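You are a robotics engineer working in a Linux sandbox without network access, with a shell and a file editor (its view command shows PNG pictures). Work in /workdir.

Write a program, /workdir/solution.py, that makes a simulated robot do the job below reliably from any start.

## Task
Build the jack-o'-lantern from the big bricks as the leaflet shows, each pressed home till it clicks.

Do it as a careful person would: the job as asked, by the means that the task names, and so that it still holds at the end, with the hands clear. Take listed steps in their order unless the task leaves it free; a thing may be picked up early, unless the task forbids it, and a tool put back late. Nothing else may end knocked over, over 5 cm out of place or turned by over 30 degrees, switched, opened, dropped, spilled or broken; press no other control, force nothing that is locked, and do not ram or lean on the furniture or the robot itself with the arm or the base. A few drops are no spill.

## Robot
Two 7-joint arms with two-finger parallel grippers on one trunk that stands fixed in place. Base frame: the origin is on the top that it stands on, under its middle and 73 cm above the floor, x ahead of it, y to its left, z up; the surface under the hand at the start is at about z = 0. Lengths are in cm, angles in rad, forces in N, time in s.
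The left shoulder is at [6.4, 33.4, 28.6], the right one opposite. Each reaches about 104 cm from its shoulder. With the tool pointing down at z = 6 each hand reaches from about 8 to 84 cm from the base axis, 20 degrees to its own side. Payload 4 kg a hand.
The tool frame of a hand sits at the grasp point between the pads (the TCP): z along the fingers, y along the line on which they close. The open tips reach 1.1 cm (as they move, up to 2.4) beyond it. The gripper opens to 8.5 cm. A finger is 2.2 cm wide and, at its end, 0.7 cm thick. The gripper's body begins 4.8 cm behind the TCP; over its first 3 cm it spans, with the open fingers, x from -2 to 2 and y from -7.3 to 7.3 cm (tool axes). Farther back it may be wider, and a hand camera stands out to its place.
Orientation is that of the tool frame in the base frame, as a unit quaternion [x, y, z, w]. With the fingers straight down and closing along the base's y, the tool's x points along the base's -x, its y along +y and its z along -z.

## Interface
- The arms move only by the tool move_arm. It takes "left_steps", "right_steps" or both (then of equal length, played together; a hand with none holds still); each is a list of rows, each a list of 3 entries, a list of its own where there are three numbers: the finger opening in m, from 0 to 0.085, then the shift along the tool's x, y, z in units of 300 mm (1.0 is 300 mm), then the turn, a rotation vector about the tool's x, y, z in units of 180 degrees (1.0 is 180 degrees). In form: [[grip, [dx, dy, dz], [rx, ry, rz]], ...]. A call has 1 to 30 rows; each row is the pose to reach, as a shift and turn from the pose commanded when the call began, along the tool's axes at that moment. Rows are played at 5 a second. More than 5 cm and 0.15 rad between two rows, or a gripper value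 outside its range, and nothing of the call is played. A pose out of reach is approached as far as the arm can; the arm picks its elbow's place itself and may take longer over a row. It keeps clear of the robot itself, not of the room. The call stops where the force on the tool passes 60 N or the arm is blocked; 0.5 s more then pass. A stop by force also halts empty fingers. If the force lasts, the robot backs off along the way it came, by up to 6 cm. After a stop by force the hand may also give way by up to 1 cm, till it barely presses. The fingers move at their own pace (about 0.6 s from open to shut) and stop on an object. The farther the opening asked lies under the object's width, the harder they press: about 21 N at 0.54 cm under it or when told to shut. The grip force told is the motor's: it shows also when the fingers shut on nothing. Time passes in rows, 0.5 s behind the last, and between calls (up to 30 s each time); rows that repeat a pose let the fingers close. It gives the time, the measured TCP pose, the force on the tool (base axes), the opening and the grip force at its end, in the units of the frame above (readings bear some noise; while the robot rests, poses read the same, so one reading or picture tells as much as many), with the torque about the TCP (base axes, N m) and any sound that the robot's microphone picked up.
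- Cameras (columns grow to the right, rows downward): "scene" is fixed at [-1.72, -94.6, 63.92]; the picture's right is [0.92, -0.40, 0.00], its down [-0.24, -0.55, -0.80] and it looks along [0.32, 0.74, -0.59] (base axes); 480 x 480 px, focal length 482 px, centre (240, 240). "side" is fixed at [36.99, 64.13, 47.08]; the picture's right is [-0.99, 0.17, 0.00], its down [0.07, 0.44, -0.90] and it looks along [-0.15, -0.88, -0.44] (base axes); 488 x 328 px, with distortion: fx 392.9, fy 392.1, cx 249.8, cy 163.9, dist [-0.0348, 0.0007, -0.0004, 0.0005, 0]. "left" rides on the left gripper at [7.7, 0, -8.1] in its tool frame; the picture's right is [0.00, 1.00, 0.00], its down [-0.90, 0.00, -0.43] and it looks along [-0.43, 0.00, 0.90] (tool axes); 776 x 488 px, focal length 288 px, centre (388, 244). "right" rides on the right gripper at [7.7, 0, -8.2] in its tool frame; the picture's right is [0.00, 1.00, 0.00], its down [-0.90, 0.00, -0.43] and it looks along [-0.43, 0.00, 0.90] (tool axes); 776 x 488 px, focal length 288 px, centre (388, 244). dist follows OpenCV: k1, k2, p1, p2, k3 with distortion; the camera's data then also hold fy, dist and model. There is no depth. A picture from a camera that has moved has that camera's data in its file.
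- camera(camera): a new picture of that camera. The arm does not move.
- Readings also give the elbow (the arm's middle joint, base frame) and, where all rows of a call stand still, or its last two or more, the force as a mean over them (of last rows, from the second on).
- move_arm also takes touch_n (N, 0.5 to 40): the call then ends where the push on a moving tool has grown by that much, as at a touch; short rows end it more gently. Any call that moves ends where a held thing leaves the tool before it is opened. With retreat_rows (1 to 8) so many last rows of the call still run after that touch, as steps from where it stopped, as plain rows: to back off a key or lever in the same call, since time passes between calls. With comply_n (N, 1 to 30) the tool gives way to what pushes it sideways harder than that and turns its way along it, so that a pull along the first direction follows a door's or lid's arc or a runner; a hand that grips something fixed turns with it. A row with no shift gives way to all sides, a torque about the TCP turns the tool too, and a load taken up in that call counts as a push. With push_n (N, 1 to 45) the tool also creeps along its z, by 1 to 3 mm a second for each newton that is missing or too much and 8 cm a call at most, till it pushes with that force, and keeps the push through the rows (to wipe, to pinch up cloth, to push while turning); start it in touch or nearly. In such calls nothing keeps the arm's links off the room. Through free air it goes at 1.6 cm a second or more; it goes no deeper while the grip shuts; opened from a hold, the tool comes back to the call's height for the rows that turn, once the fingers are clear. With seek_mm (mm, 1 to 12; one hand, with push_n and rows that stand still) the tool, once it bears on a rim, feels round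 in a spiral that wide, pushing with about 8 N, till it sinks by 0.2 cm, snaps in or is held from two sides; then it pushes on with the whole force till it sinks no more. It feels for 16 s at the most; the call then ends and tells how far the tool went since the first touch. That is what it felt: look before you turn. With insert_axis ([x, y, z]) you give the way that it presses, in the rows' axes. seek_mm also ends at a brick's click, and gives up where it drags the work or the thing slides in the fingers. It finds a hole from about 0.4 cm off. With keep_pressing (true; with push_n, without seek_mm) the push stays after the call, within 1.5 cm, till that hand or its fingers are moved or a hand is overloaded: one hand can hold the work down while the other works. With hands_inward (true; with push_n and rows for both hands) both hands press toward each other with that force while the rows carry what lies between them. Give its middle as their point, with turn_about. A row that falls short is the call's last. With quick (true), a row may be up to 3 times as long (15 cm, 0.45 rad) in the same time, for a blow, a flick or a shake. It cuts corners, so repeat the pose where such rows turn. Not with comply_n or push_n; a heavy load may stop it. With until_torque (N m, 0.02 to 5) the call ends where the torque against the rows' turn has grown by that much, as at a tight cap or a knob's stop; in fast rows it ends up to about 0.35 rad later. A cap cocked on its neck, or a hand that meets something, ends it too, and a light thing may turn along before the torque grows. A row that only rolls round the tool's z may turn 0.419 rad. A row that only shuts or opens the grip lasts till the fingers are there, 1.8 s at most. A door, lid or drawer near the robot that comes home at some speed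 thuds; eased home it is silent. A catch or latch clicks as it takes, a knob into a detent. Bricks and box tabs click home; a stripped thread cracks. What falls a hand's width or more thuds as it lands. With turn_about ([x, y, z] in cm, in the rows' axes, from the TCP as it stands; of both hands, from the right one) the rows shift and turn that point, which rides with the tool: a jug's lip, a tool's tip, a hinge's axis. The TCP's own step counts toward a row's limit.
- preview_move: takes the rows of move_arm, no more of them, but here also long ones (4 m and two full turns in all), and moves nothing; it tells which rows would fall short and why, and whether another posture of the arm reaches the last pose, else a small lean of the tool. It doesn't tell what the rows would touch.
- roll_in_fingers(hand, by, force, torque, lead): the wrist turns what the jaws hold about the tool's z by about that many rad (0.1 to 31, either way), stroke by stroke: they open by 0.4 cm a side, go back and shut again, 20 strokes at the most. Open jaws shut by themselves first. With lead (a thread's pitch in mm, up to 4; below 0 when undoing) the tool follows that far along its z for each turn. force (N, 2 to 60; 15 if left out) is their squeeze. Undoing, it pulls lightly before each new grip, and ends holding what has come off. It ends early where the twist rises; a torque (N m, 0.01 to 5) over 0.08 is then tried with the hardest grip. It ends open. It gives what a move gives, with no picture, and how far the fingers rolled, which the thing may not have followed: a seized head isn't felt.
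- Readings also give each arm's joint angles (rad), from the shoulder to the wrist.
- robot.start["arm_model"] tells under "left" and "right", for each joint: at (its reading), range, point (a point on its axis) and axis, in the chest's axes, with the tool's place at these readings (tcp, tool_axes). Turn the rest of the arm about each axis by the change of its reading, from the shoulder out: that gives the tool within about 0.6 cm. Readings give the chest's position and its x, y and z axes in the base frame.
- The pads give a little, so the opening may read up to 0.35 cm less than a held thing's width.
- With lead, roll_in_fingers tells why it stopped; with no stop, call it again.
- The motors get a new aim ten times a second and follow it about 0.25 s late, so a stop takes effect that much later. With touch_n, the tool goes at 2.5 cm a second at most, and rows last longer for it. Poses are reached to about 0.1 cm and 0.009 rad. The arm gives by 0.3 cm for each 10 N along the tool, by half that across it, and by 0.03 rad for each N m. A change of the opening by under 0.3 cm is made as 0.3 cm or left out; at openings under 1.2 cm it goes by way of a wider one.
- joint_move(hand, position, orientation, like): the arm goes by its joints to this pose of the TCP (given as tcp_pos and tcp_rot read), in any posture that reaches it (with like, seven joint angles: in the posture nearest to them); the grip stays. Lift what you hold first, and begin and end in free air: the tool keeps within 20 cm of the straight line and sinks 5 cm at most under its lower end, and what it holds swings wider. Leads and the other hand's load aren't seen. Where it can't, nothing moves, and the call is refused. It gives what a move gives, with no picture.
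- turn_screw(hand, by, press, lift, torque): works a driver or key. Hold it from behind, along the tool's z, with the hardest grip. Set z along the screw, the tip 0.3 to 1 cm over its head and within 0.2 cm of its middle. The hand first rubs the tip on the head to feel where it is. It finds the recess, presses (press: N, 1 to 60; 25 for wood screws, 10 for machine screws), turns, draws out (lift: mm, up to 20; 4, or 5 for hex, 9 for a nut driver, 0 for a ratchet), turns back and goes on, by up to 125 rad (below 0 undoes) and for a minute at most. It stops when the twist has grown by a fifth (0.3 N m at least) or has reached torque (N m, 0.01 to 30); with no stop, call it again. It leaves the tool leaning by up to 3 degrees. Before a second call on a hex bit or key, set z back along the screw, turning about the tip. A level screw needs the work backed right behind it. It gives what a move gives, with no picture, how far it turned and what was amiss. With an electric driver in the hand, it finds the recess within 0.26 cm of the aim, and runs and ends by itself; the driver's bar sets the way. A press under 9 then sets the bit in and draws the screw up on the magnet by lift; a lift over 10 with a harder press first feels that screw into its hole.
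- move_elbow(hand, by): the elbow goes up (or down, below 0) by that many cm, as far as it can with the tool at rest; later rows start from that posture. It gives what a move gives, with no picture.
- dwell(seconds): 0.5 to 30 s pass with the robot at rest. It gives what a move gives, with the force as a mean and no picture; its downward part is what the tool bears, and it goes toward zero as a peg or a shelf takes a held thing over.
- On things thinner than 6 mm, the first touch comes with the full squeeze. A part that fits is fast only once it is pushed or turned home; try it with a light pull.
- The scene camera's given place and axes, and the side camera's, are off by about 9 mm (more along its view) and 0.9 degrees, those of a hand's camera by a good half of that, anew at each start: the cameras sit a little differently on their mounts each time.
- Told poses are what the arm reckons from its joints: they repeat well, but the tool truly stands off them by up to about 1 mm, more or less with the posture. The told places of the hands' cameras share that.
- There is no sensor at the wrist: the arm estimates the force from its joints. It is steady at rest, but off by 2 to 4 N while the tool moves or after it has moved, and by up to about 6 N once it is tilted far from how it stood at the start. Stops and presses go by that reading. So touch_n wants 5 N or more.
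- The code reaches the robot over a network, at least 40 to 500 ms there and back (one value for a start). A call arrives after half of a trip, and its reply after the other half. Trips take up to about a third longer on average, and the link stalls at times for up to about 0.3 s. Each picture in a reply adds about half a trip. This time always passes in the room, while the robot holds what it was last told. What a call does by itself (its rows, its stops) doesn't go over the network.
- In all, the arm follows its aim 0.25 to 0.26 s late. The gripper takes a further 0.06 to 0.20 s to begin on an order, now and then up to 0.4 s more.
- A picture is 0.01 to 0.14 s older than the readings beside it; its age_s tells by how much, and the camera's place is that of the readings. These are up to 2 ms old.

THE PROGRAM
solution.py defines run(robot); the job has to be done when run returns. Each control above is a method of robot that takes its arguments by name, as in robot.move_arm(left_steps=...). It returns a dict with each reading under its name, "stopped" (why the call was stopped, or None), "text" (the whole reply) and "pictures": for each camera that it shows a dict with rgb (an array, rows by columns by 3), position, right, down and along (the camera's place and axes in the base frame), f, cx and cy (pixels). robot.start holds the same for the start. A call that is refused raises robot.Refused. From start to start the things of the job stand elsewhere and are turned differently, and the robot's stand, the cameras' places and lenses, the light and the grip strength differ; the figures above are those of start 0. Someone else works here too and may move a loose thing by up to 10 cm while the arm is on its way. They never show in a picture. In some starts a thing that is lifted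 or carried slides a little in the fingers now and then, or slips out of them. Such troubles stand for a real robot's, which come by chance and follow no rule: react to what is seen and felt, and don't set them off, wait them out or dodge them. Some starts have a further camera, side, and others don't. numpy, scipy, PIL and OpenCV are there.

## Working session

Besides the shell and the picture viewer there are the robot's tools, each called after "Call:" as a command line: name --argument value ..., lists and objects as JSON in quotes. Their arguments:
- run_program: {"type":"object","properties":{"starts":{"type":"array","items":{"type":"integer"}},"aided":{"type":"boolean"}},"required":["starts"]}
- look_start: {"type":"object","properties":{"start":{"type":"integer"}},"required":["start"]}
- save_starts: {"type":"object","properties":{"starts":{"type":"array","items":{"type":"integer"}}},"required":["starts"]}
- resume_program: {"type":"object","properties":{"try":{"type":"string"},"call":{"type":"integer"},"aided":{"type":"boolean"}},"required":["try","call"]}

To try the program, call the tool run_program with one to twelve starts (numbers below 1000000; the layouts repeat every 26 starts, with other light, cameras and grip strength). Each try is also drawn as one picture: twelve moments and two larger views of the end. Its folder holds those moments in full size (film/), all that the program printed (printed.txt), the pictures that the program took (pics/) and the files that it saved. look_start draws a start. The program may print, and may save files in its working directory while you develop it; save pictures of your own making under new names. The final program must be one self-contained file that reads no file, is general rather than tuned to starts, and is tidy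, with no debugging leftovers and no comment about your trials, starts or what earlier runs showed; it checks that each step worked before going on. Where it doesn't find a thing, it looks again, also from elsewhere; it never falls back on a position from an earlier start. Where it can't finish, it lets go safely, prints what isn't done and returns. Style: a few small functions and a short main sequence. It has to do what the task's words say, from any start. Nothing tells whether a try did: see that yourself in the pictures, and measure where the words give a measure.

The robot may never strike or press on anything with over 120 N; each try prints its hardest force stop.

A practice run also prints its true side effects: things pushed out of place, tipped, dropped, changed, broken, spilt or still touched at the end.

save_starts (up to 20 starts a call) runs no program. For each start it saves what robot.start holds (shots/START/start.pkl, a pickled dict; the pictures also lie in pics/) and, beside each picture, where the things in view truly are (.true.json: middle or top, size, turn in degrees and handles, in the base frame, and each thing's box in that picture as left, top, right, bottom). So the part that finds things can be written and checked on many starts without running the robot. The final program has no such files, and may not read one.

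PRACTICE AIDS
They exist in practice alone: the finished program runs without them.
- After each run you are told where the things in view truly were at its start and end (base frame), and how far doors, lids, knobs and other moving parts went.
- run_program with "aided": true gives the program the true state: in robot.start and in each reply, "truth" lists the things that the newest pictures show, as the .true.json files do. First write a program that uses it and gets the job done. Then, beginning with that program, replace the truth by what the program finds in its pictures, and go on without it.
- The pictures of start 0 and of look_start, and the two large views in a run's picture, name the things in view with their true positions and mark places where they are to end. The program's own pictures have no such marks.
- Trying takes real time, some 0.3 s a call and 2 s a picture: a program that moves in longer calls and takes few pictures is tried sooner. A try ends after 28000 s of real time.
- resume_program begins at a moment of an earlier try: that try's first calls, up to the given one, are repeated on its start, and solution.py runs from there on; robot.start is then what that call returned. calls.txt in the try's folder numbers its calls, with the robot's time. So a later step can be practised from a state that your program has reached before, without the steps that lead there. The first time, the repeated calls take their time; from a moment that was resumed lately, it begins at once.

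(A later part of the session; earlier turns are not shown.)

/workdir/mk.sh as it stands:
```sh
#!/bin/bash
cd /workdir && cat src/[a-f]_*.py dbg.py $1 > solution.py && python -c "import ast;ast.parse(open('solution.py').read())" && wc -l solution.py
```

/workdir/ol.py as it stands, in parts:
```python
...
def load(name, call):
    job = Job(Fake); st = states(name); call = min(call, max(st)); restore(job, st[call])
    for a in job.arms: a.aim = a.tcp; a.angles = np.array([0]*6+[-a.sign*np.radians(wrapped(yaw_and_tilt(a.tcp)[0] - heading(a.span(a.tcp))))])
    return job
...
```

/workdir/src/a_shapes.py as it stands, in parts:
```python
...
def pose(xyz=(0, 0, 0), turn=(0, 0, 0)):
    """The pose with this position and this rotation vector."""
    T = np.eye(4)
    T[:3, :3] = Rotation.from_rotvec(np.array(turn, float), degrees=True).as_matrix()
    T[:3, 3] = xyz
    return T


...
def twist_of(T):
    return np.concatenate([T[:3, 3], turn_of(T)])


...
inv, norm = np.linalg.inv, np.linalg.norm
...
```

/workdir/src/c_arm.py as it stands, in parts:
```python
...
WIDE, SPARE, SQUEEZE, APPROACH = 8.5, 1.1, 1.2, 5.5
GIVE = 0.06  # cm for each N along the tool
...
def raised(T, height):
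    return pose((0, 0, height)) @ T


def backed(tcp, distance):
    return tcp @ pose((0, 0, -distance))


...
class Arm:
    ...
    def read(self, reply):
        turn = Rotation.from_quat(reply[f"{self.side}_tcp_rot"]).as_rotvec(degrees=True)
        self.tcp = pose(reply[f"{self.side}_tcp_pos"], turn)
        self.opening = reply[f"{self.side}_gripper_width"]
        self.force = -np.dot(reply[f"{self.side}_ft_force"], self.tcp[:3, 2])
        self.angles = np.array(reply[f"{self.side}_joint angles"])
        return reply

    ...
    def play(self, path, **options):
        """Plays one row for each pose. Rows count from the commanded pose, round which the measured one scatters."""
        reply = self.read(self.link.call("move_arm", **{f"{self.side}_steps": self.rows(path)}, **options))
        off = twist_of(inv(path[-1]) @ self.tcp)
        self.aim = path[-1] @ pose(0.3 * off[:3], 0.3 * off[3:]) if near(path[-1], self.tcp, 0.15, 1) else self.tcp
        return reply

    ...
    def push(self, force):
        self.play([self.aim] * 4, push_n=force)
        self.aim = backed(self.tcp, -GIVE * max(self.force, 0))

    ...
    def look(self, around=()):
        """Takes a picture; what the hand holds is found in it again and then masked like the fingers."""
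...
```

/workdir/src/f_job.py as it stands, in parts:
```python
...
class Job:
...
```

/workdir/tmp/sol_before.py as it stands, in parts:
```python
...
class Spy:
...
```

View /workdir/tmp/s2621.png

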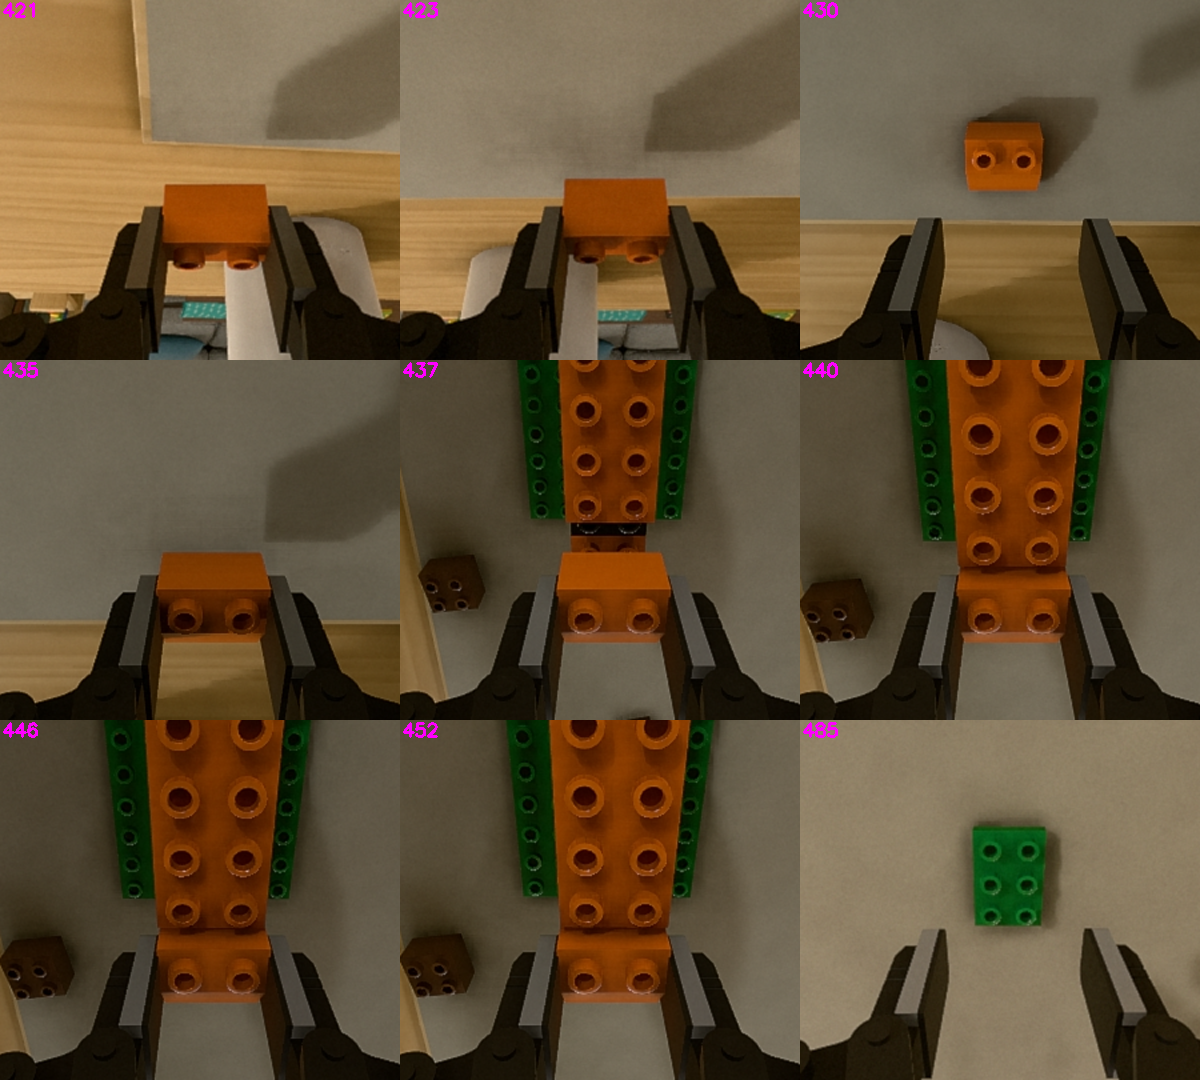

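```bash
cd /workdir
cat > solution.py <<'EOF'
def run(robot):
    s = robot.start
    print([l for l in s["text"].splitlines() if l.startswith(("heard", "stopped"))], s["right_tcp_pos"], s["right_tcp_rot"], s["right_ft_force"], s["right_gripper_width"], s["left_tcp_pos"], s["left_ft_force"])
EOF
```

```text
(no output)
```

Call:
resume_program --try "056_start2621" --call 443

```text
start 2621: the program ran to its end; ended at 912 s after 0 calls; force stops 0; side effects: wj pumpkin is still touched; picture: runs/057_start2621/film.png
truly, at the start (base frame, cm): green base plate middle [31.0, -3.6, 1.4], turned -89.0 degrees; orange two-by-three brick middle [22.2, 4.1, 2.1], turned -82.0 degrees; orange two-by-three brick middle [34.0, -19.8, 2.1], turned 77.0 degrees; orange two-by-two brick middle [24.9, -24.4, 2.1], turned 16.0 degrees; black two-by-four brick middle [45.8, 3.8, 2.1], turned 83.0 degrees; orange two-by-two brick middle [43.8, -17.9, 2.1], turned 105.0 degrees; orange two-by-three brick middle [47.8, 21.9, 2.1], turned -105.0 degrees; yellow two-by-two brick middle [42.2, 10.4, 2.1], turned 15.0 degrees; orange two-by-three brick middle [18.2, -31.1, 2.1], turned -156.0 degrees; orange one-by-two brick middle [44.0, 37.7, 2.1], turned -58.0 degrees; black two-by-two brick middle [22.2, 10.7, 2.1], turned -11.0 degrees; orange two-by-two brick middle [48.9, -28.0, 2.1], turned -127.0 degrees; black two-by-two brick middle [32.1, 41.6, 2.1], turned 24.0 degrees; orange one-by-two brick middle [24.8, 37.0, 2.1], turned -1.0 degrees; orange two-by-two sloped brick middle [35.9, 16.8, 2.1], turned -73.0 degrees; orange two-by-four brick middle [16.7, 26.1, 1.8], turned -21.0 degrees
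truly, at the end (base frame, cm): green base plate middle [30.9, -3.6, 1.4], turned -89.0 degrees; orange two-by-three brick middle [30.8, 0.4, 6.6], turned -89.0 degrees; orange two-by-three brick middle [30.9, -1.2, 2.7], turned 91.0 degrees; orange two-by-two brick middle [31.1, -8.4, 4.6], turned -89.0 degrees; black two-by-four brick middle [30.9, -3.6, 4.6], turned 92.0 degrees; orange two-by-two brick middle [30.8, 1.2, 4.6], turned 92.0 degrees; orange two-by-three brick middle [31.0, -6.0, 2.7], turned -89.0 degrees; yellow two-by-two brick middle [30.9, -3.6, 6.6], turned 1.0 degrees; orange two-by-three brick middle [31.0, -7.6, 6.6], turned 91.0 degrees; orange one-by-two brick middle [30.8, 2.0, 8.5], turned -179.0 degrees; black two-by-two brick middle [30.9, -0.4, 8.5], turned 1.0 degrees; orange two-by-two brick middle [30.9, -3.6, 8.5], turned 1.0 degrees; black two-by-two brick middle [31.0, -6.8, 8.5], turned -89.0 degrees; orange one-by-two brick middle [31.1, -9.1, 8.5], turned 2.0 degrees; orange two-by-two sloped brick middle [30.8, 1.2, 10.4], turned 91.0 degrees; orange two-by-four brick middle [30.9, -3.6, 10.4], turned 92.0 degrees
[] [31.13, -8.13, 12.62] [0.698, 0.716, -0.006, 0.004] [-1.5, -4.7, 19.3] 3.15 [19.81, 67.94, 28.03] [0.8, -0.3, -0.1]
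```

```bash
cd /workdir && head -3 solution.py | cut -c1-120
```

```text
def run(robot):
    s = robot.start
    print([l for l in s["text"].splitlines() if l.startswith(("heard", "stopped"))], s["right_tcp_pos"], s["right_tcp_ro
```

Call:
resume_program --try "056_start2621" --call 455

```text
start 2621: the program ran to its end; ended at 931 s after 0 calls; force stops 0; side effects: wj pumpkin is still touched; picture: runs/058_start2621/film.png
truly, at the start (base frame, cm): green base plate middle [31.0, -3.6, 1.4], turned -89.0 degrees; orange two-by-three brick middle [22.2, 4.1, 2.1], turned -82.0 degrees; orange two-by-three brick middle [34.0, -19.8, 2.1], turned 77.0 degrees; orange two-by-two brick middle [24.9, -24.4, 2.1], turned 16.0 degrees; black two-by-four brick middle [45.8, 3.8, 2.1], turned 83.0 degrees; orange two-by-two brick middle [43.8, -17.9, 2.1], turned 105.0 degrees; orange two-by-three brick middle [47.8, 21.9, 2.1], turned -105.0 degrees; yellow two-by-two brick middle [42.2, 10.4, 2.1], turned 15.0 degrees; orange two-by-three brick middle [18.2, -31.1, 2.1], turned -156.0 degrees; orange one-by-two brick middle [44.0, 37.7, 2.1], turned -58.0 degrees; black two-by-two brick middle [22.2, 10.7, 2.1], turned -11.0 degrees; orange two-by-two brick middle [48.9, -28.0, 2.1], turned -127.0 degrees; black two-by-two brick middle [32.1, 41.6, 2.1], turned 24.0 degrees; orange one-by-two brick middle [24.8, 37.0, 2.1], turned -1.0 degrees; orange two-by-two sloped brick middle [35.9, 16.8, 2.1], turned -73.0 degrees; orange two-by-four brick middle [16.7, 26.1, 1.8], turned -21.0 degrees
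truly, at the end (base frame, cm): green base plate middle [31.0, -3.6, 1.4], turned -88.0 degrees; orange two-by-three brick middle [30.9, 0.4, 6.6], turned -88.0 degrees; orange two-by-three brick middle [30.9, -1.2, 2.7], turned 92.0 degrees; orange two-by-two brick middle [31.2, -8.4, 4.6], turned -88.0 degrees; black two-by-four brick middle [31.0, -3.6, 4.6], turned 92.0 degrees; orange two-by-two brick middle [30.9, 1.2, 4.6], turned 92.0 degrees; orange two-by-three brick middle [31.1, -6.0, 2.7], turned -88.0 degrees; yellow two-by-two brick middle [31.0, -3.6, 6.6], turned 2.0 degrees; orange two-by-three brick middle [31.1, -7.6, 6.6], turned 92.0 degrees; orange one-by-two brick middle [30.8, 2.0, 8.5], turned -178.0 degrees; black two-by-two brick middle [30.9, -0.4, 8.5], turned 2.0 degrees; orange two-by-two brick middle [31.0, -3.6, 8.5], turned 2.0 degrees; black two-by-two brick middle [31.1, -6.8, 8.5], turned -88.0 degrees; orange one-by-two brick middle [31.2, -9.2, 8.5], turned 2.0 degrees; orange two-by-two sloped brick middle [30.9, 1.2, 10.4], turned 92.0 degrees; orange two-by-four brick middle [31.0, -3.6, 10.4], turned 92.0 degrees
[] [31.17, -8.06, 12.22] [0.697, 0.717, -0.006, 0.01] [-1.3, -4.5, 18.3] 3.15 [19.81, 67.94, 28.03] [0.9, -0.4, 0.2]
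```

Call:
resume_program --try "056_start2621" --call 449

```text
start 2621: the program ran to its end; ended at 922 s after 0 calls; force stops 0; side effects: wj pumpkin is still touched; picture: runs/059_start2621/film.png
truly, at the start (base frame, cm): green base plate middle [31.0, -3.6, 1.4], turned -89.0 degrees; orange two-by-three brick middle [22.2, 4.1, 2.1], turned -82.0 degrees; orange two-by-three brick middle [34.0, -19.8, 2.1], turned 77.0 degrees; orange two-by-two brick middle [24.9, -24.4, 2.1], turned 16.0 degrees; black two-by-four brick middle [45.8, 3.8, 2.1], turned 83.0 degrees; orange two-by-two brick middle [43.8, -17.9, 2.1], turned 105.0 degrees; orange two-by-three brick middle [47.8, 21.9, 2.1], turned -105.0 degrees; yellow two-by-two brick middle [42.2, 10.4, 2.1], turned 15.0 degrees; orange two-by-three brick middle [18.2, -31.1, 2.1], turned -156.0 degrees; orange one-by-two brick middle [44.0, 37.7, 2.1], turned -58.0 degrees; black two-by-two brick middle [22.2, 10.7, 2.1], turned -11.0 degrees; orange two-by-two brick middle [48.9, -28.0, 2.1], turned -127.0 degrees; black two-by-two brick middle [32.1, 41.6, 2.1], turned 24.0 degrees; orange one-by-two brick middle [24.8, 37.0, 2.1], turned -1.0 degrees; orange two-by-two sloped brick middle [35.9, 16.8, 2.1], turned -73.0 degrees; orange two-by-four brick middle [16.7, 26.1, 1.8], turned -21.0 degrees
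truly, at the end (base frame, cm): green base plate middle [30.9, -3.5, 1.4], turned -89.0 degrees; orange two-by-three brick middle [30.8, 0.4, 6.6], turned -89.0 degrees; orange two-by-three brick middle [30.9, -1.2, 2.7], turned 91.0 degrees; orange two-by-two brick middle [31.1, -8.3, 4.6], turned -89.0 degrees; black two-by-four brick middle [30.9, -3.6, 4.6], turned 92.0 degrees; orange two-by-two brick middle [30.8, 1.2, 4.6], turned 91.0 degrees; orange two-by-three brick middle [31.0, -5.9, 2.7], turned -89.0 degrees; yellow two-by-two brick middle [30.9, -3.6, 6.6], turned 1.0 degrees; orange two-by-three brick middle [31.0, -7.5, 6.6], turned 91.0 degrees; orange one-by-two brick middle [30.8, 2.0, 8.5], turned -179.0 degrees; black two-by-two brick middle [30.9, -0.3, 8.5], turned 1.0 degrees; orange two-by-two brick middle [30.9, -3.5, 8.5], turned 1.0 degrees; black two-by-two brick middle [31.0, -6.7, 8.5], turned -89.0 degrees; orange one-by-two brick middle [31.1, -9.1, 8.5], turned 2.0 degrees; orange two-by-two sloped brick middle [30.8, 1.3, 10.4], turned 91.0 degrees; orange two-by-four brick middle [30.9, -3.5, 10.4], turned 92.0 degrees
[] [31.19, -8.13, 12.62] [0.7, 0.714, -0.007, 0.006] [-1.6, -1.5, 17.5] 3.15 [19.81, 67.93, 28.03] [1.0, -0.4, 0.1]
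```

Call:
resume_program --try "056_start2621" --call 454

```text
start 2621: the program ran to its end; ended at 930 s after 0 calls; force stops 0; side effects: wj pumpkin is still touched; picture: runs/060_start2621/film.png
truly, at the start (base frame, cm): green base plate middle [31.0, -3.6, 1.4], turned -89.0 degrees; orange two-by-three brick middle [22.2, 4.1, 2.1], turned -82.0 degrees; orange two-by-three brick middle [34.0, -19.8, 2.1], turned 77.0 degrees; orange two-by-two brick middle [24.9, -24.4, 2.1], turned 16.0 degrees; black two-by-four brick middle [45.8, 3.8, 2.1], turned 83.0 degrees; orange two-by-two brick middle [43.8, -17.9, 2.1], turned 105.0 degrees; orange two-by-three brick middle [47.8, 21.9, 2.1], turned -105.0 degrees; yellow two-by-two brick middle [42.2, 10.4, 2.1], turned 15.0 degrees; orange two-by-three brick middle [18.2, -31.1, 2.1], turned -156.0 degrees; orange one-by-two brick middle [44.0, 37.7, 2.1], turned -58.0 degrees; black two-by-two brick middle [22.2, 10.7, 2.1], turned -11.0 degrees; orange two-by-two brick middle [48.9, -28.0, 2.1], turned -127.0 degrees; black two-by-two brick middle [32.1, 41.6, 2.1], turned 24.0 degrees; orange one-by-two brick middle [24.8, 37.0, 2.1], turned -1.0 degrees; orange two-by-two sloped brick middle [35.9, 16.8, 2.1], turned -73.0 degrees; orange two-by-four brick middle [16.7, 26.1, 1.8], turned -21.0 degrees
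truly, at the end (base frame, cm): green base plate middle [31.0, -3.6, 1.4], turned -88.0 degrees; orange two-by-three brick middle [30.9, 0.4, 6.6], turned -88.0 degrees; orange two-by-three brick middle [30.9, -1.2, 2.7], turned 92.0 degrees; orange two-by-two brick middle [31.2, -8.4, 4.6], turned -88.0 degrees; black two-by-four brick middle [31.0, -3.6, 4.6], turned 92.0 degrees; orange two-by-two brick middle [30.9, 1.2, 4.6], turned 92.0 degrees; orange two-by-three brick middle [31.1, -6.0, 2.7], turned -88.0 degrees; yellow two-by-two brick middle [31.0, -3.6, 6.6], turned 2.0 degrees; orange two-by-three brick middle [31.1, -7.6, 6.6], turned 92.0 degrees; orange one-by-two brick middle [30.8, 2.0, 8.5], turned -178.0 degrees; black two-by-two brick middle [30.9, -0.4, 8.5], turned 2.0 degrees; orange two-by-two brick middle [31.0, -3.6, 8.5], turned 2.0 degrees; black two-by-two brick middle [31.1, -6.8, 8.5], turned -88.0 degrees; orange one-by-two brick middle [31.2, -9.2, 8.5], turned 2.0 degrees; orange two-by-two sloped brick middle [30.9, 1.2, 10.4], turned 92.0 degrees; orange two-by-four brick middle [31.0, -3.6, 10.4], turned 92.0 degrees
[] [31.16, -8.06, 12.42] [0.697, 0.717, -0.006, 0.011] [-1.3, -2.2, 9.9] 3.15 [19.82, 67.94, 28.03] [0.7, -0.4, 0.1]
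```

Call:
resume_program --try "056_start2621" --call 461

```text
start 2621: the program ran to its end; ended at 941 s after 0 calls; force stops 0; side effects: wj pumpkin is still touched; picture: runs/061_start2621/film.png
truly, at the start (base frame, cm): green base plate middle [31.0, -3.6, 1.4], turned -89.0 degrees; orange two-by-three brick middle [22.2, 4.1, 2.1], turned -82.0 degrees; orange two-by-three brick middle [34.0, -19.8, 2.1], turned 77.0 degrees; orange two-by-two brick middle [24.9, -24.4, 2.1], turned 16.0 degrees; black two-by-four brick middle [45.8, 3.8, 2.1], turned 83.0 degrees; orange two-by-two brick middle [43.8, -17.9, 2.1], turned 105.0 degrees; orange two-by-three brick middle [47.8, 21.9, 2.1], turned -105.0 degrees; yellow two-by-two brick middle [42.2, 10.4, 2.1], turned 15.0 degrees; orange two-by-three brick middle [18.2, -31.1, 2.1], turned -156.0 degrees; orange one-by-two brick middle [44.0, 37.7, 2.1], turned -58.0 degrees; black two-by-two brick middle [22.2, 10.7, 2.1], turned -11.0 degrees; orange two-by-two brick middle [48.9, -28.0, 2.1], turned -127.0 degrees; black two-by-two brick middle [32.1, 41.6, 2.1], turned 24.0 degrees; orange one-by-two brick middle [24.8, 37.0, 2.1], turned -1.0 degrees; orange two-by-two sloped brick middle [35.9, 16.8, 2.1], turned -73.0 degrees; orange two-by-four brick middle [16.7, 26.1, 1.8], turned -21.0 degrees
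truly, at the end (base frame, cm): green base plate middle [31.0, -3.6, 1.4], turned -88.0 degrees; orange two-by-three brick middle [30.9, 0.4, 6.6], turned -88.0 degrees; orange two-by-three brick middle [30.9, -1.2, 2.7], turned 92.0 degrees; orange two-by-two brick middle [31.2, -8.4, 4.6], turned -88.0 degrees; black two-by-four brick middle [31.0, -3.6, 4.6], turned 92.0 degrees; orange two-by-two brick middle [30.9, 1.2, 4.6], turned 92.0 degrees; orange two-by-three brick middle [31.1, -6.0, 2.7], turned -88.0 degrees; yellow two-by-two brick middle [31.0, -3.6, 6.6], turned 2.0 degrees; orange two-by-three brick middle [31.2, -7.6, 6.6], turned 92.0 degrees; orange one-by-two brick middle [30.8, 2.0, 8.5], turned -178.0 degrees; black two-by-two brick middle [30.9, -0.4, 8.5], turned 2.0 degrees; orange two-by-two brick middle [31.0, -3.6, 8.5], turned 2.0 degrees; black two-by-two brick middle [31.1, -6.8, 8.5], turned -88.0 degrees; orange one-by-two brick middle [31.2, -9.2, 8.5], turned 2.0 degrees; orange two-by-two sloped brick middle [30.9, 1.2, 10.4], turned 92.0 degrees; orange two-by-four brick middle [31.0, -3.6, 10.4], turned 92.0 degrees
[] [31.09, -8.19, 14.01] [0.698, 0.716, -0.004, 0.0] [-0.9, -1.4, 13.6] 0.88 [19.81, 67.94, 28.03] [0.8, -0.5, 0.2]
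```

Call:
resume_program --try "056_start2621" --call 465

```text
start 2621: the program ran to its end; ended at 947 s after 0 calls; force stops 0; side effects: wj pumpkin is still touched; picture: runs/062_start2621/film.png
truly, at the start (base frame, cm): green base plate middle [31.0, -3.6, 1.4], turned -89.0 degrees; orange two-by-three brick middle [22.2, 4.1, 2.1], turned -82.0 degrees; orange two-by-three brick middle [34.0, -19.8, 2.1], turned 77.0 degrees; orange two-by-two brick middle [24.9, -24.4, 2.1], turned 16.0 degrees; black two-by-four brick middle [45.8, 3.8, 2.1], turned 83.0 degrees; orange two-by-two brick middle [43.8, -17.9, 2.1], turned 105.0 degrees; orange two-by-three brick middle [47.8, 21.9, 2.1], turned -105.0 degrees; yellow two-by-two brick middle [42.2, 10.4, 2.1], turned 15.0 degrees; orange two-by-three brick middle [18.2, -31.1, 2.1], turned -156.0 degrees; orange one-by-two brick middle [44.0, 37.7, 2.1], turned -58.0 degrees; black two-by-two brick middle [22.2, 10.7, 2.1], turned -11.0 degrees; orange two-by-two brick middle [48.9, -28.0, 2.1], turned -127.0 degrees; black two-by-two brick middle [32.1, 41.6, 2.1], turned 24.0 degrees; orange one-by-two brick middle [24.8, 37.0, 2.1], turned -1.0 degrees; orange two-by-two sloped brick middle [35.9, 16.8, 2.1], turned -73.0 degrees; orange two-by-four brick middle [16.7, 26.1, 1.8], turned -21.0 degrees
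truly, at the end (base frame, cm): green base plate middle [31.0, -3.6, 1.4], turned -88.0 degrees; orange two-by-three brick middle [30.9, 0.4, 6.6], turned -88.0 degrees; orange two-by-three brick middle [30.9, -1.2, 2.7], turned 92.0 degrees; orange two-by-two brick middle [31.2, -8.4, 4.6], turned -88.0 degrees; black two-by-four brick middle [31.0, -3.6, 4.6], turned 92.0 degrees; orange two-by-two brick middle [30.9, 1.2, 4.6], turned 92.0 degrees; orange two-by-three brick middle [31.1, -6.0, 2.7], turned -88.0 degrees; yellow two-by-two brick middle [31.0, -3.6, 6.6], turned 2.0 degrees; orange two-by-three brick middle [31.2, -7.6, 6.6], turned 92.0 degrees; orange one-by-two brick middle [30.8, 2.0, 8.5], turned -178.0 degrees; black two-by-two brick middle [30.9, -0.4, 8.5], turned 2.0 degrees; orange two-by-two brick middle [31.0, -3.6, 8.5], turned 2.0 degrees; black two-by-two brick middle [31.1, -6.8, 8.5], turned -88.0 degrees; orange one-by-two brick middle [31.2, -9.2, 8.5], turned 2.0 degrees; orange two-by-two sloped brick middle [30.9, 1.2, 10.4], turned 92.0 degrees; orange two-by-four brick middle [31.0, -3.6, 10.4], turned 92.0 degrees
[] [31.09, -8.18, 13.99] [0.699, 0.715, -0.001, 0.001] [-0.7, -5.4, 33.8] 0.88 [19.81, 67.94, 28.03] [0.8, -0.4, 0.3]
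```

Call:
resume_program --try "056_start2621" --call 453

```text
start 2621: the program ran to its end; ended at 928 s after 0 calls; force stops 0; side effects: wj pumpkin is still touched; picture: runs/063_start2621/film.png
truly, at the start (base frame, cm): green base plate middle [31.0, -3.6, 1.4], turned -89.0 degrees; orange two-by-three brick middle [22.2, 4.1, 2.1], turned -82.0 degrees; orange two-by-three brick middle [34.0, -19.8, 2.1], turned 77.0 degrees; orange two-by-two brick middle [24.9, -24.4, 2.1], turned 16.0 degrees; black two-by-four brick middle [45.8, 3.8, 2.1], turned 83.0 degrees; orange two-by-two brick middle [43.8, -17.9, 2.1], turned 105.0 degrees; orange two-by-three brick middle [47.8, 21.9, 2.1], turned -105.0 degrees; yellow two-by-two brick middle [42.2, 10.4, 2.1], turned 15.0 degrees; orange two-by-three brick middle [18.2, -31.1, 2.1], turned -156.0 degrees; orange one-by-two brick middle [44.0, 37.7, 2.1], turned -58.0 degrees; black two-by-two brick middle [22.2, 10.7, 2.1], turned -11.0 degrees; orange two-by-two brick middle [48.9, -28.0, 2.1], turned -127.0 degrees; black two-by-two brick middle [32.1, 41.6, 2.1], turned 24.0 degrees; orange one-by-two brick middle [24.8, 37.0, 2.1], turned -1.0 degrees; orange two-by-two sloped brick middle [35.9, 16.8, 2.1], turned -73.0 degrees; orange two-by-four brick middle [16.7, 26.1, 1.8], turned -21.0 degrees
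truly, at the end (base frame, cm): green base plate middle [31.0, -3.6, 1.4], turned -88.0 degrees; orange two-by-three brick middle [30.9, 0.4, 6.6], turned -88.0 degrees; orange two-by-three brick middle [30.9, -1.2, 2.7], turned 92.0 degrees; orange two-by-two brick middle [31.2, -8.4, 4.6], turned -88.0 degrees; black two-by-four brick middle [31.0, -3.6, 4.6], turned 92.0 degrees; orange two-by-two brick middle [30.9, 1.2, 4.6], turned 92.0 degrees; orange two-by-three brick middle [31.1, -6.0, 2.7], turned -88.0 degrees; yellow two-by-two brick middle [31.0, -3.6, 6.6], turned 2.0 degrees; orange two-by-three brick middle [31.1, -7.6, 6.6], turned 92.0 degrees; orange one-by-two brick middle [30.8, 2.0, 8.5], turned -178.0 degrees; black two-by-two brick middle [30.9, -0.4, 8.5], turned 2.0 degrees; orange two-by-two brick middle [31.0, -3.6, 8.5], turned 2.0 degrees; black two-by-two brick middle [31.1, -6.8, 8.5], turned -88.0 degrees; orange one-by-two brick middle [31.2, -9.2, 8.5], turned 2.0 degrees; orange two-by-two sloped brick middle [30.9, 1.2, 10.4], turned 92.0 degrees; orange two-by-four brick middle [31.0, -3.6, 10.4], turned 92.0 degrees
[] [31.12, -8.06, 12.51] [0.697, 0.717, -0.006, 0.011] [0.3, -0.5, 5.2] 3.15 [19.82, 67.94, 28.03] [0.9, -0.4, 0.0]
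```

```bash
cd /workdir
cat > tmp/e.py <<'EOF'
def run(robot):
    start = robot.start
    spy = Spy(robot); spy.start = {**pickle.load(open('/workdir/shots/0/start.pkl', 'rb')), **start}
    job = Job(spy); arm = job.arms[1]; arm.read(start); arm.grip = 3.14 - SQUEEZE
    home = arm.tcp; arm.aim = backed(home, -GIVE * 17)
    def say(what): print(what, twist_of(inv(home) @ arm.tcp).round(2), round(arm.force, 1), arm.opening, 'joints', job.link.joints)
    def plate():
        t = robot.camera(camera='scene')['truth']; t = t['things'] if isinstance(t, dict) else t
        print('   ', [(b['centre'], b['tilt']) for b in t if 'base' in b['name']])
    arm.push(17); say('push')
    for name, tw in [('x', (0.15,0,0,0,0,0)), ('y', (0,0.15,0,0,0,0)), ('yaw', (0,0,0,0,0,2.5)), ('pitch', (0,0,0,0,3,0)), ('roll', (0,0,0,3,0,0))]:
        for s in (1, -1):
            T = backed(home @ pose((0,0,2)) @ pose(s*np.array(tw[:3]), s*np.array(tw[3:])) @ pose((0,0,-2)), -GIVE * 14)
            arm.play([T] * 3); say(f'{name} {s}')
    arm.play([home] * 3); say('home')
    for h in (0.5, 1, 2, 3):
        arm.play([raised(home, h)] * 3); say(f'lift {h}'); plate()
    arm.look()
EOF
./mk.sh tmp/e.py
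```

```text
1817 solution.py
```

Call:
resume_program --try "056_start2621" --call 455 --aided true

```text
start 2621: the program ran to its end; ended at 955 s after 21 calls; force stops 0; side effects: wj pumpkin is still touched; wj pumpkin is still touched; picture: runs/064_start2621/film.png
truly, at the start (base frame, cm): green base plate middle [31.0, -3.6, 1.4], turned -89.0 degrees; orange two-by-three brick middle [22.2, 4.1, 2.1], turned -82.0 degrees; orange two-by-three brick middle [34.0, -19.8, 2.1], turned 77.0 degrees; orange two-by-two brick middle [24.9, -24.4, 2.1], turned 16.0 degrees; black two-by-four brick middle [45.8, 3.8, 2.1], turned 83.0 degrees; orange two-by-two brick middle [43.8, -17.9, 2.1], turned 105.0 degrees; orange two-by-three brick middle [47.8, 21.9, 2.1], turned -105.0 degrees; yellow two-by-two brick middle [42.2, 10.4, 2.1], turned 15.0 degrees; orange two-by-three brick middle [18.2, -31.1, 2.1], turned -156.0 degrees; orange one-by-two brick middle [44.0, 37.7, 2.1], turned -58.0 degrees; black two-by-two brick middle [22.2, 10.7, 2.1], turned -11.0 degrees; orange two-by-two brick middle [48.9, -28.0, 2.1], turned -127.0 degrees; black two-by-two brick middle [32.1, 41.6, 2.1], turned 24.0 degrees; orange one-by-two brick middle [24.8, 37.0, 2.1], turned -1.0 degrees; orange two-by-two sloped brick middle [35.9, 16.8, 2.1], turned -73.0 degrees; orange two-by-four brick middle [16.7, 26.1, 1.8], turned -21.0 degrees
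truly, at the end (base frame, cm): green base plate middle [31.1, -4.1, 4.9], turned -88.0 degrees; orange two-by-three brick middle [31.0, 0.2, 9.8], turned -88.0 degrees; orange two-by-three brick middle [31.1, -1.6, 6.1], turned 92.0 degrees; orange two-by-two brick middle [31.2, -8.7, 8.4], turned -88.0 degrees; black two-by-four brick middle [31.1, -3.9, 8.1], turned 92.0 degrees; orange two-by-two brick middle [31.0, 0.9, 7.9], turned 92.0 degrees; orange two-by-three brick middle [31.2, -6.4, 6.3], turned -88.0 degrees; yellow two-by-two brick middle [31.1, -3.8, 10.1], turned 2.0 degrees; orange two-by-three brick middle [31.2, -7.8, 10.3], turned 92.0 degrees; orange one-by-two brick middle [30.9, 1.9, 11.7], turned -178.0 degrees; black two-by-two brick middle [30.9, -0.5, 11.8], turned 2.0 degrees; orange two-by-two brick middle [31.0, -3.7, 12.0], turned 2.0 degrees; black two-by-two brick middle [31.1, -6.9, 12.1], turned -88.0 degrees; orange one-by-two brick middle [31.2, -9.3, 12.3], turned 2.0 degrees; orange two-by-two sloped brick middle [30.9, 1.2, 13.6], turned 92.0 degrees; orange two-by-four brick middle [31.0, -3.6, 13.9], turned 92.0 degrees
push [-0.  0.  0.  0. -0. -0.] 15.9 3.15 joints 0
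x 1 [ 0.03  0.01 -0.    0.   -0.   -0.  ] 13.4 3.15 joints 0
x -1 [ 0.   -0.01  0.05 -0.17  0.32  0.  ] 32.9 3.15 joints 1
y 1 [ 0.12  0.01  0.89  0.17 -0.48  0.16] 31.3 3.15 joints 1
y -1 [ 0.11  0.01  0.89 -0.08 -0.24  0.  ] 28.0 3.15 joints 1
yaw 1 [ 0.06 -0.    0.9  -0.23  0.24  1.46] 27.1 3.15 joints 1
yaw -1 [ 0.06  0.02  0.9  -0.18  0.32 -1.13] 25.4 3.15 joints 1
pitch 1 [-0.07  0.03  0.88  0.03  2.84 -0.64] 20.0 3.15 joints 0
pitch -1 [ 0.1   0.04  0.83  0.19 -1.94 -0.09] 23.4 3.15 joints -1
roll 1 [ 0.03  0.13  0.81  2.28 -0.62  0.05] 22.8 3.15 joints -1
roll -1 [ 0.07 -0.08  0.83 -2.43 -0.52 -0.22] 22.2 3.15 joints -1
home [-0.36 -0.08  0.85 -0.07 -0.89 -0.  ] 3.3 3.15 joints -1
lift 0.5 [-0.1  -0.08 -0.29  0.65 -0.48 -0.09] -3.4 3.15 joints -1
    [([30.9, -4.2, 2.2], 4)]
lift 1 [-0.01  0.07 -1.01 -0.24  0.08  0.  ] -2.4 3.15 joints -1
    [([31.2, -4.0, 3.0], 3)]
lift 2 [-0.06  0.03 -2.04 -0.24  0.08  0.  ] -3.1 3.15 joints -1
    [([31.2, -4.0, 4.0], 3)]
lift 3 [-0.1   0.03 -3.   -0.24  0.08  0.  ] -2.4 3.15 joints -1
    [([31.1, -4.1, 4.9], 3)]
```

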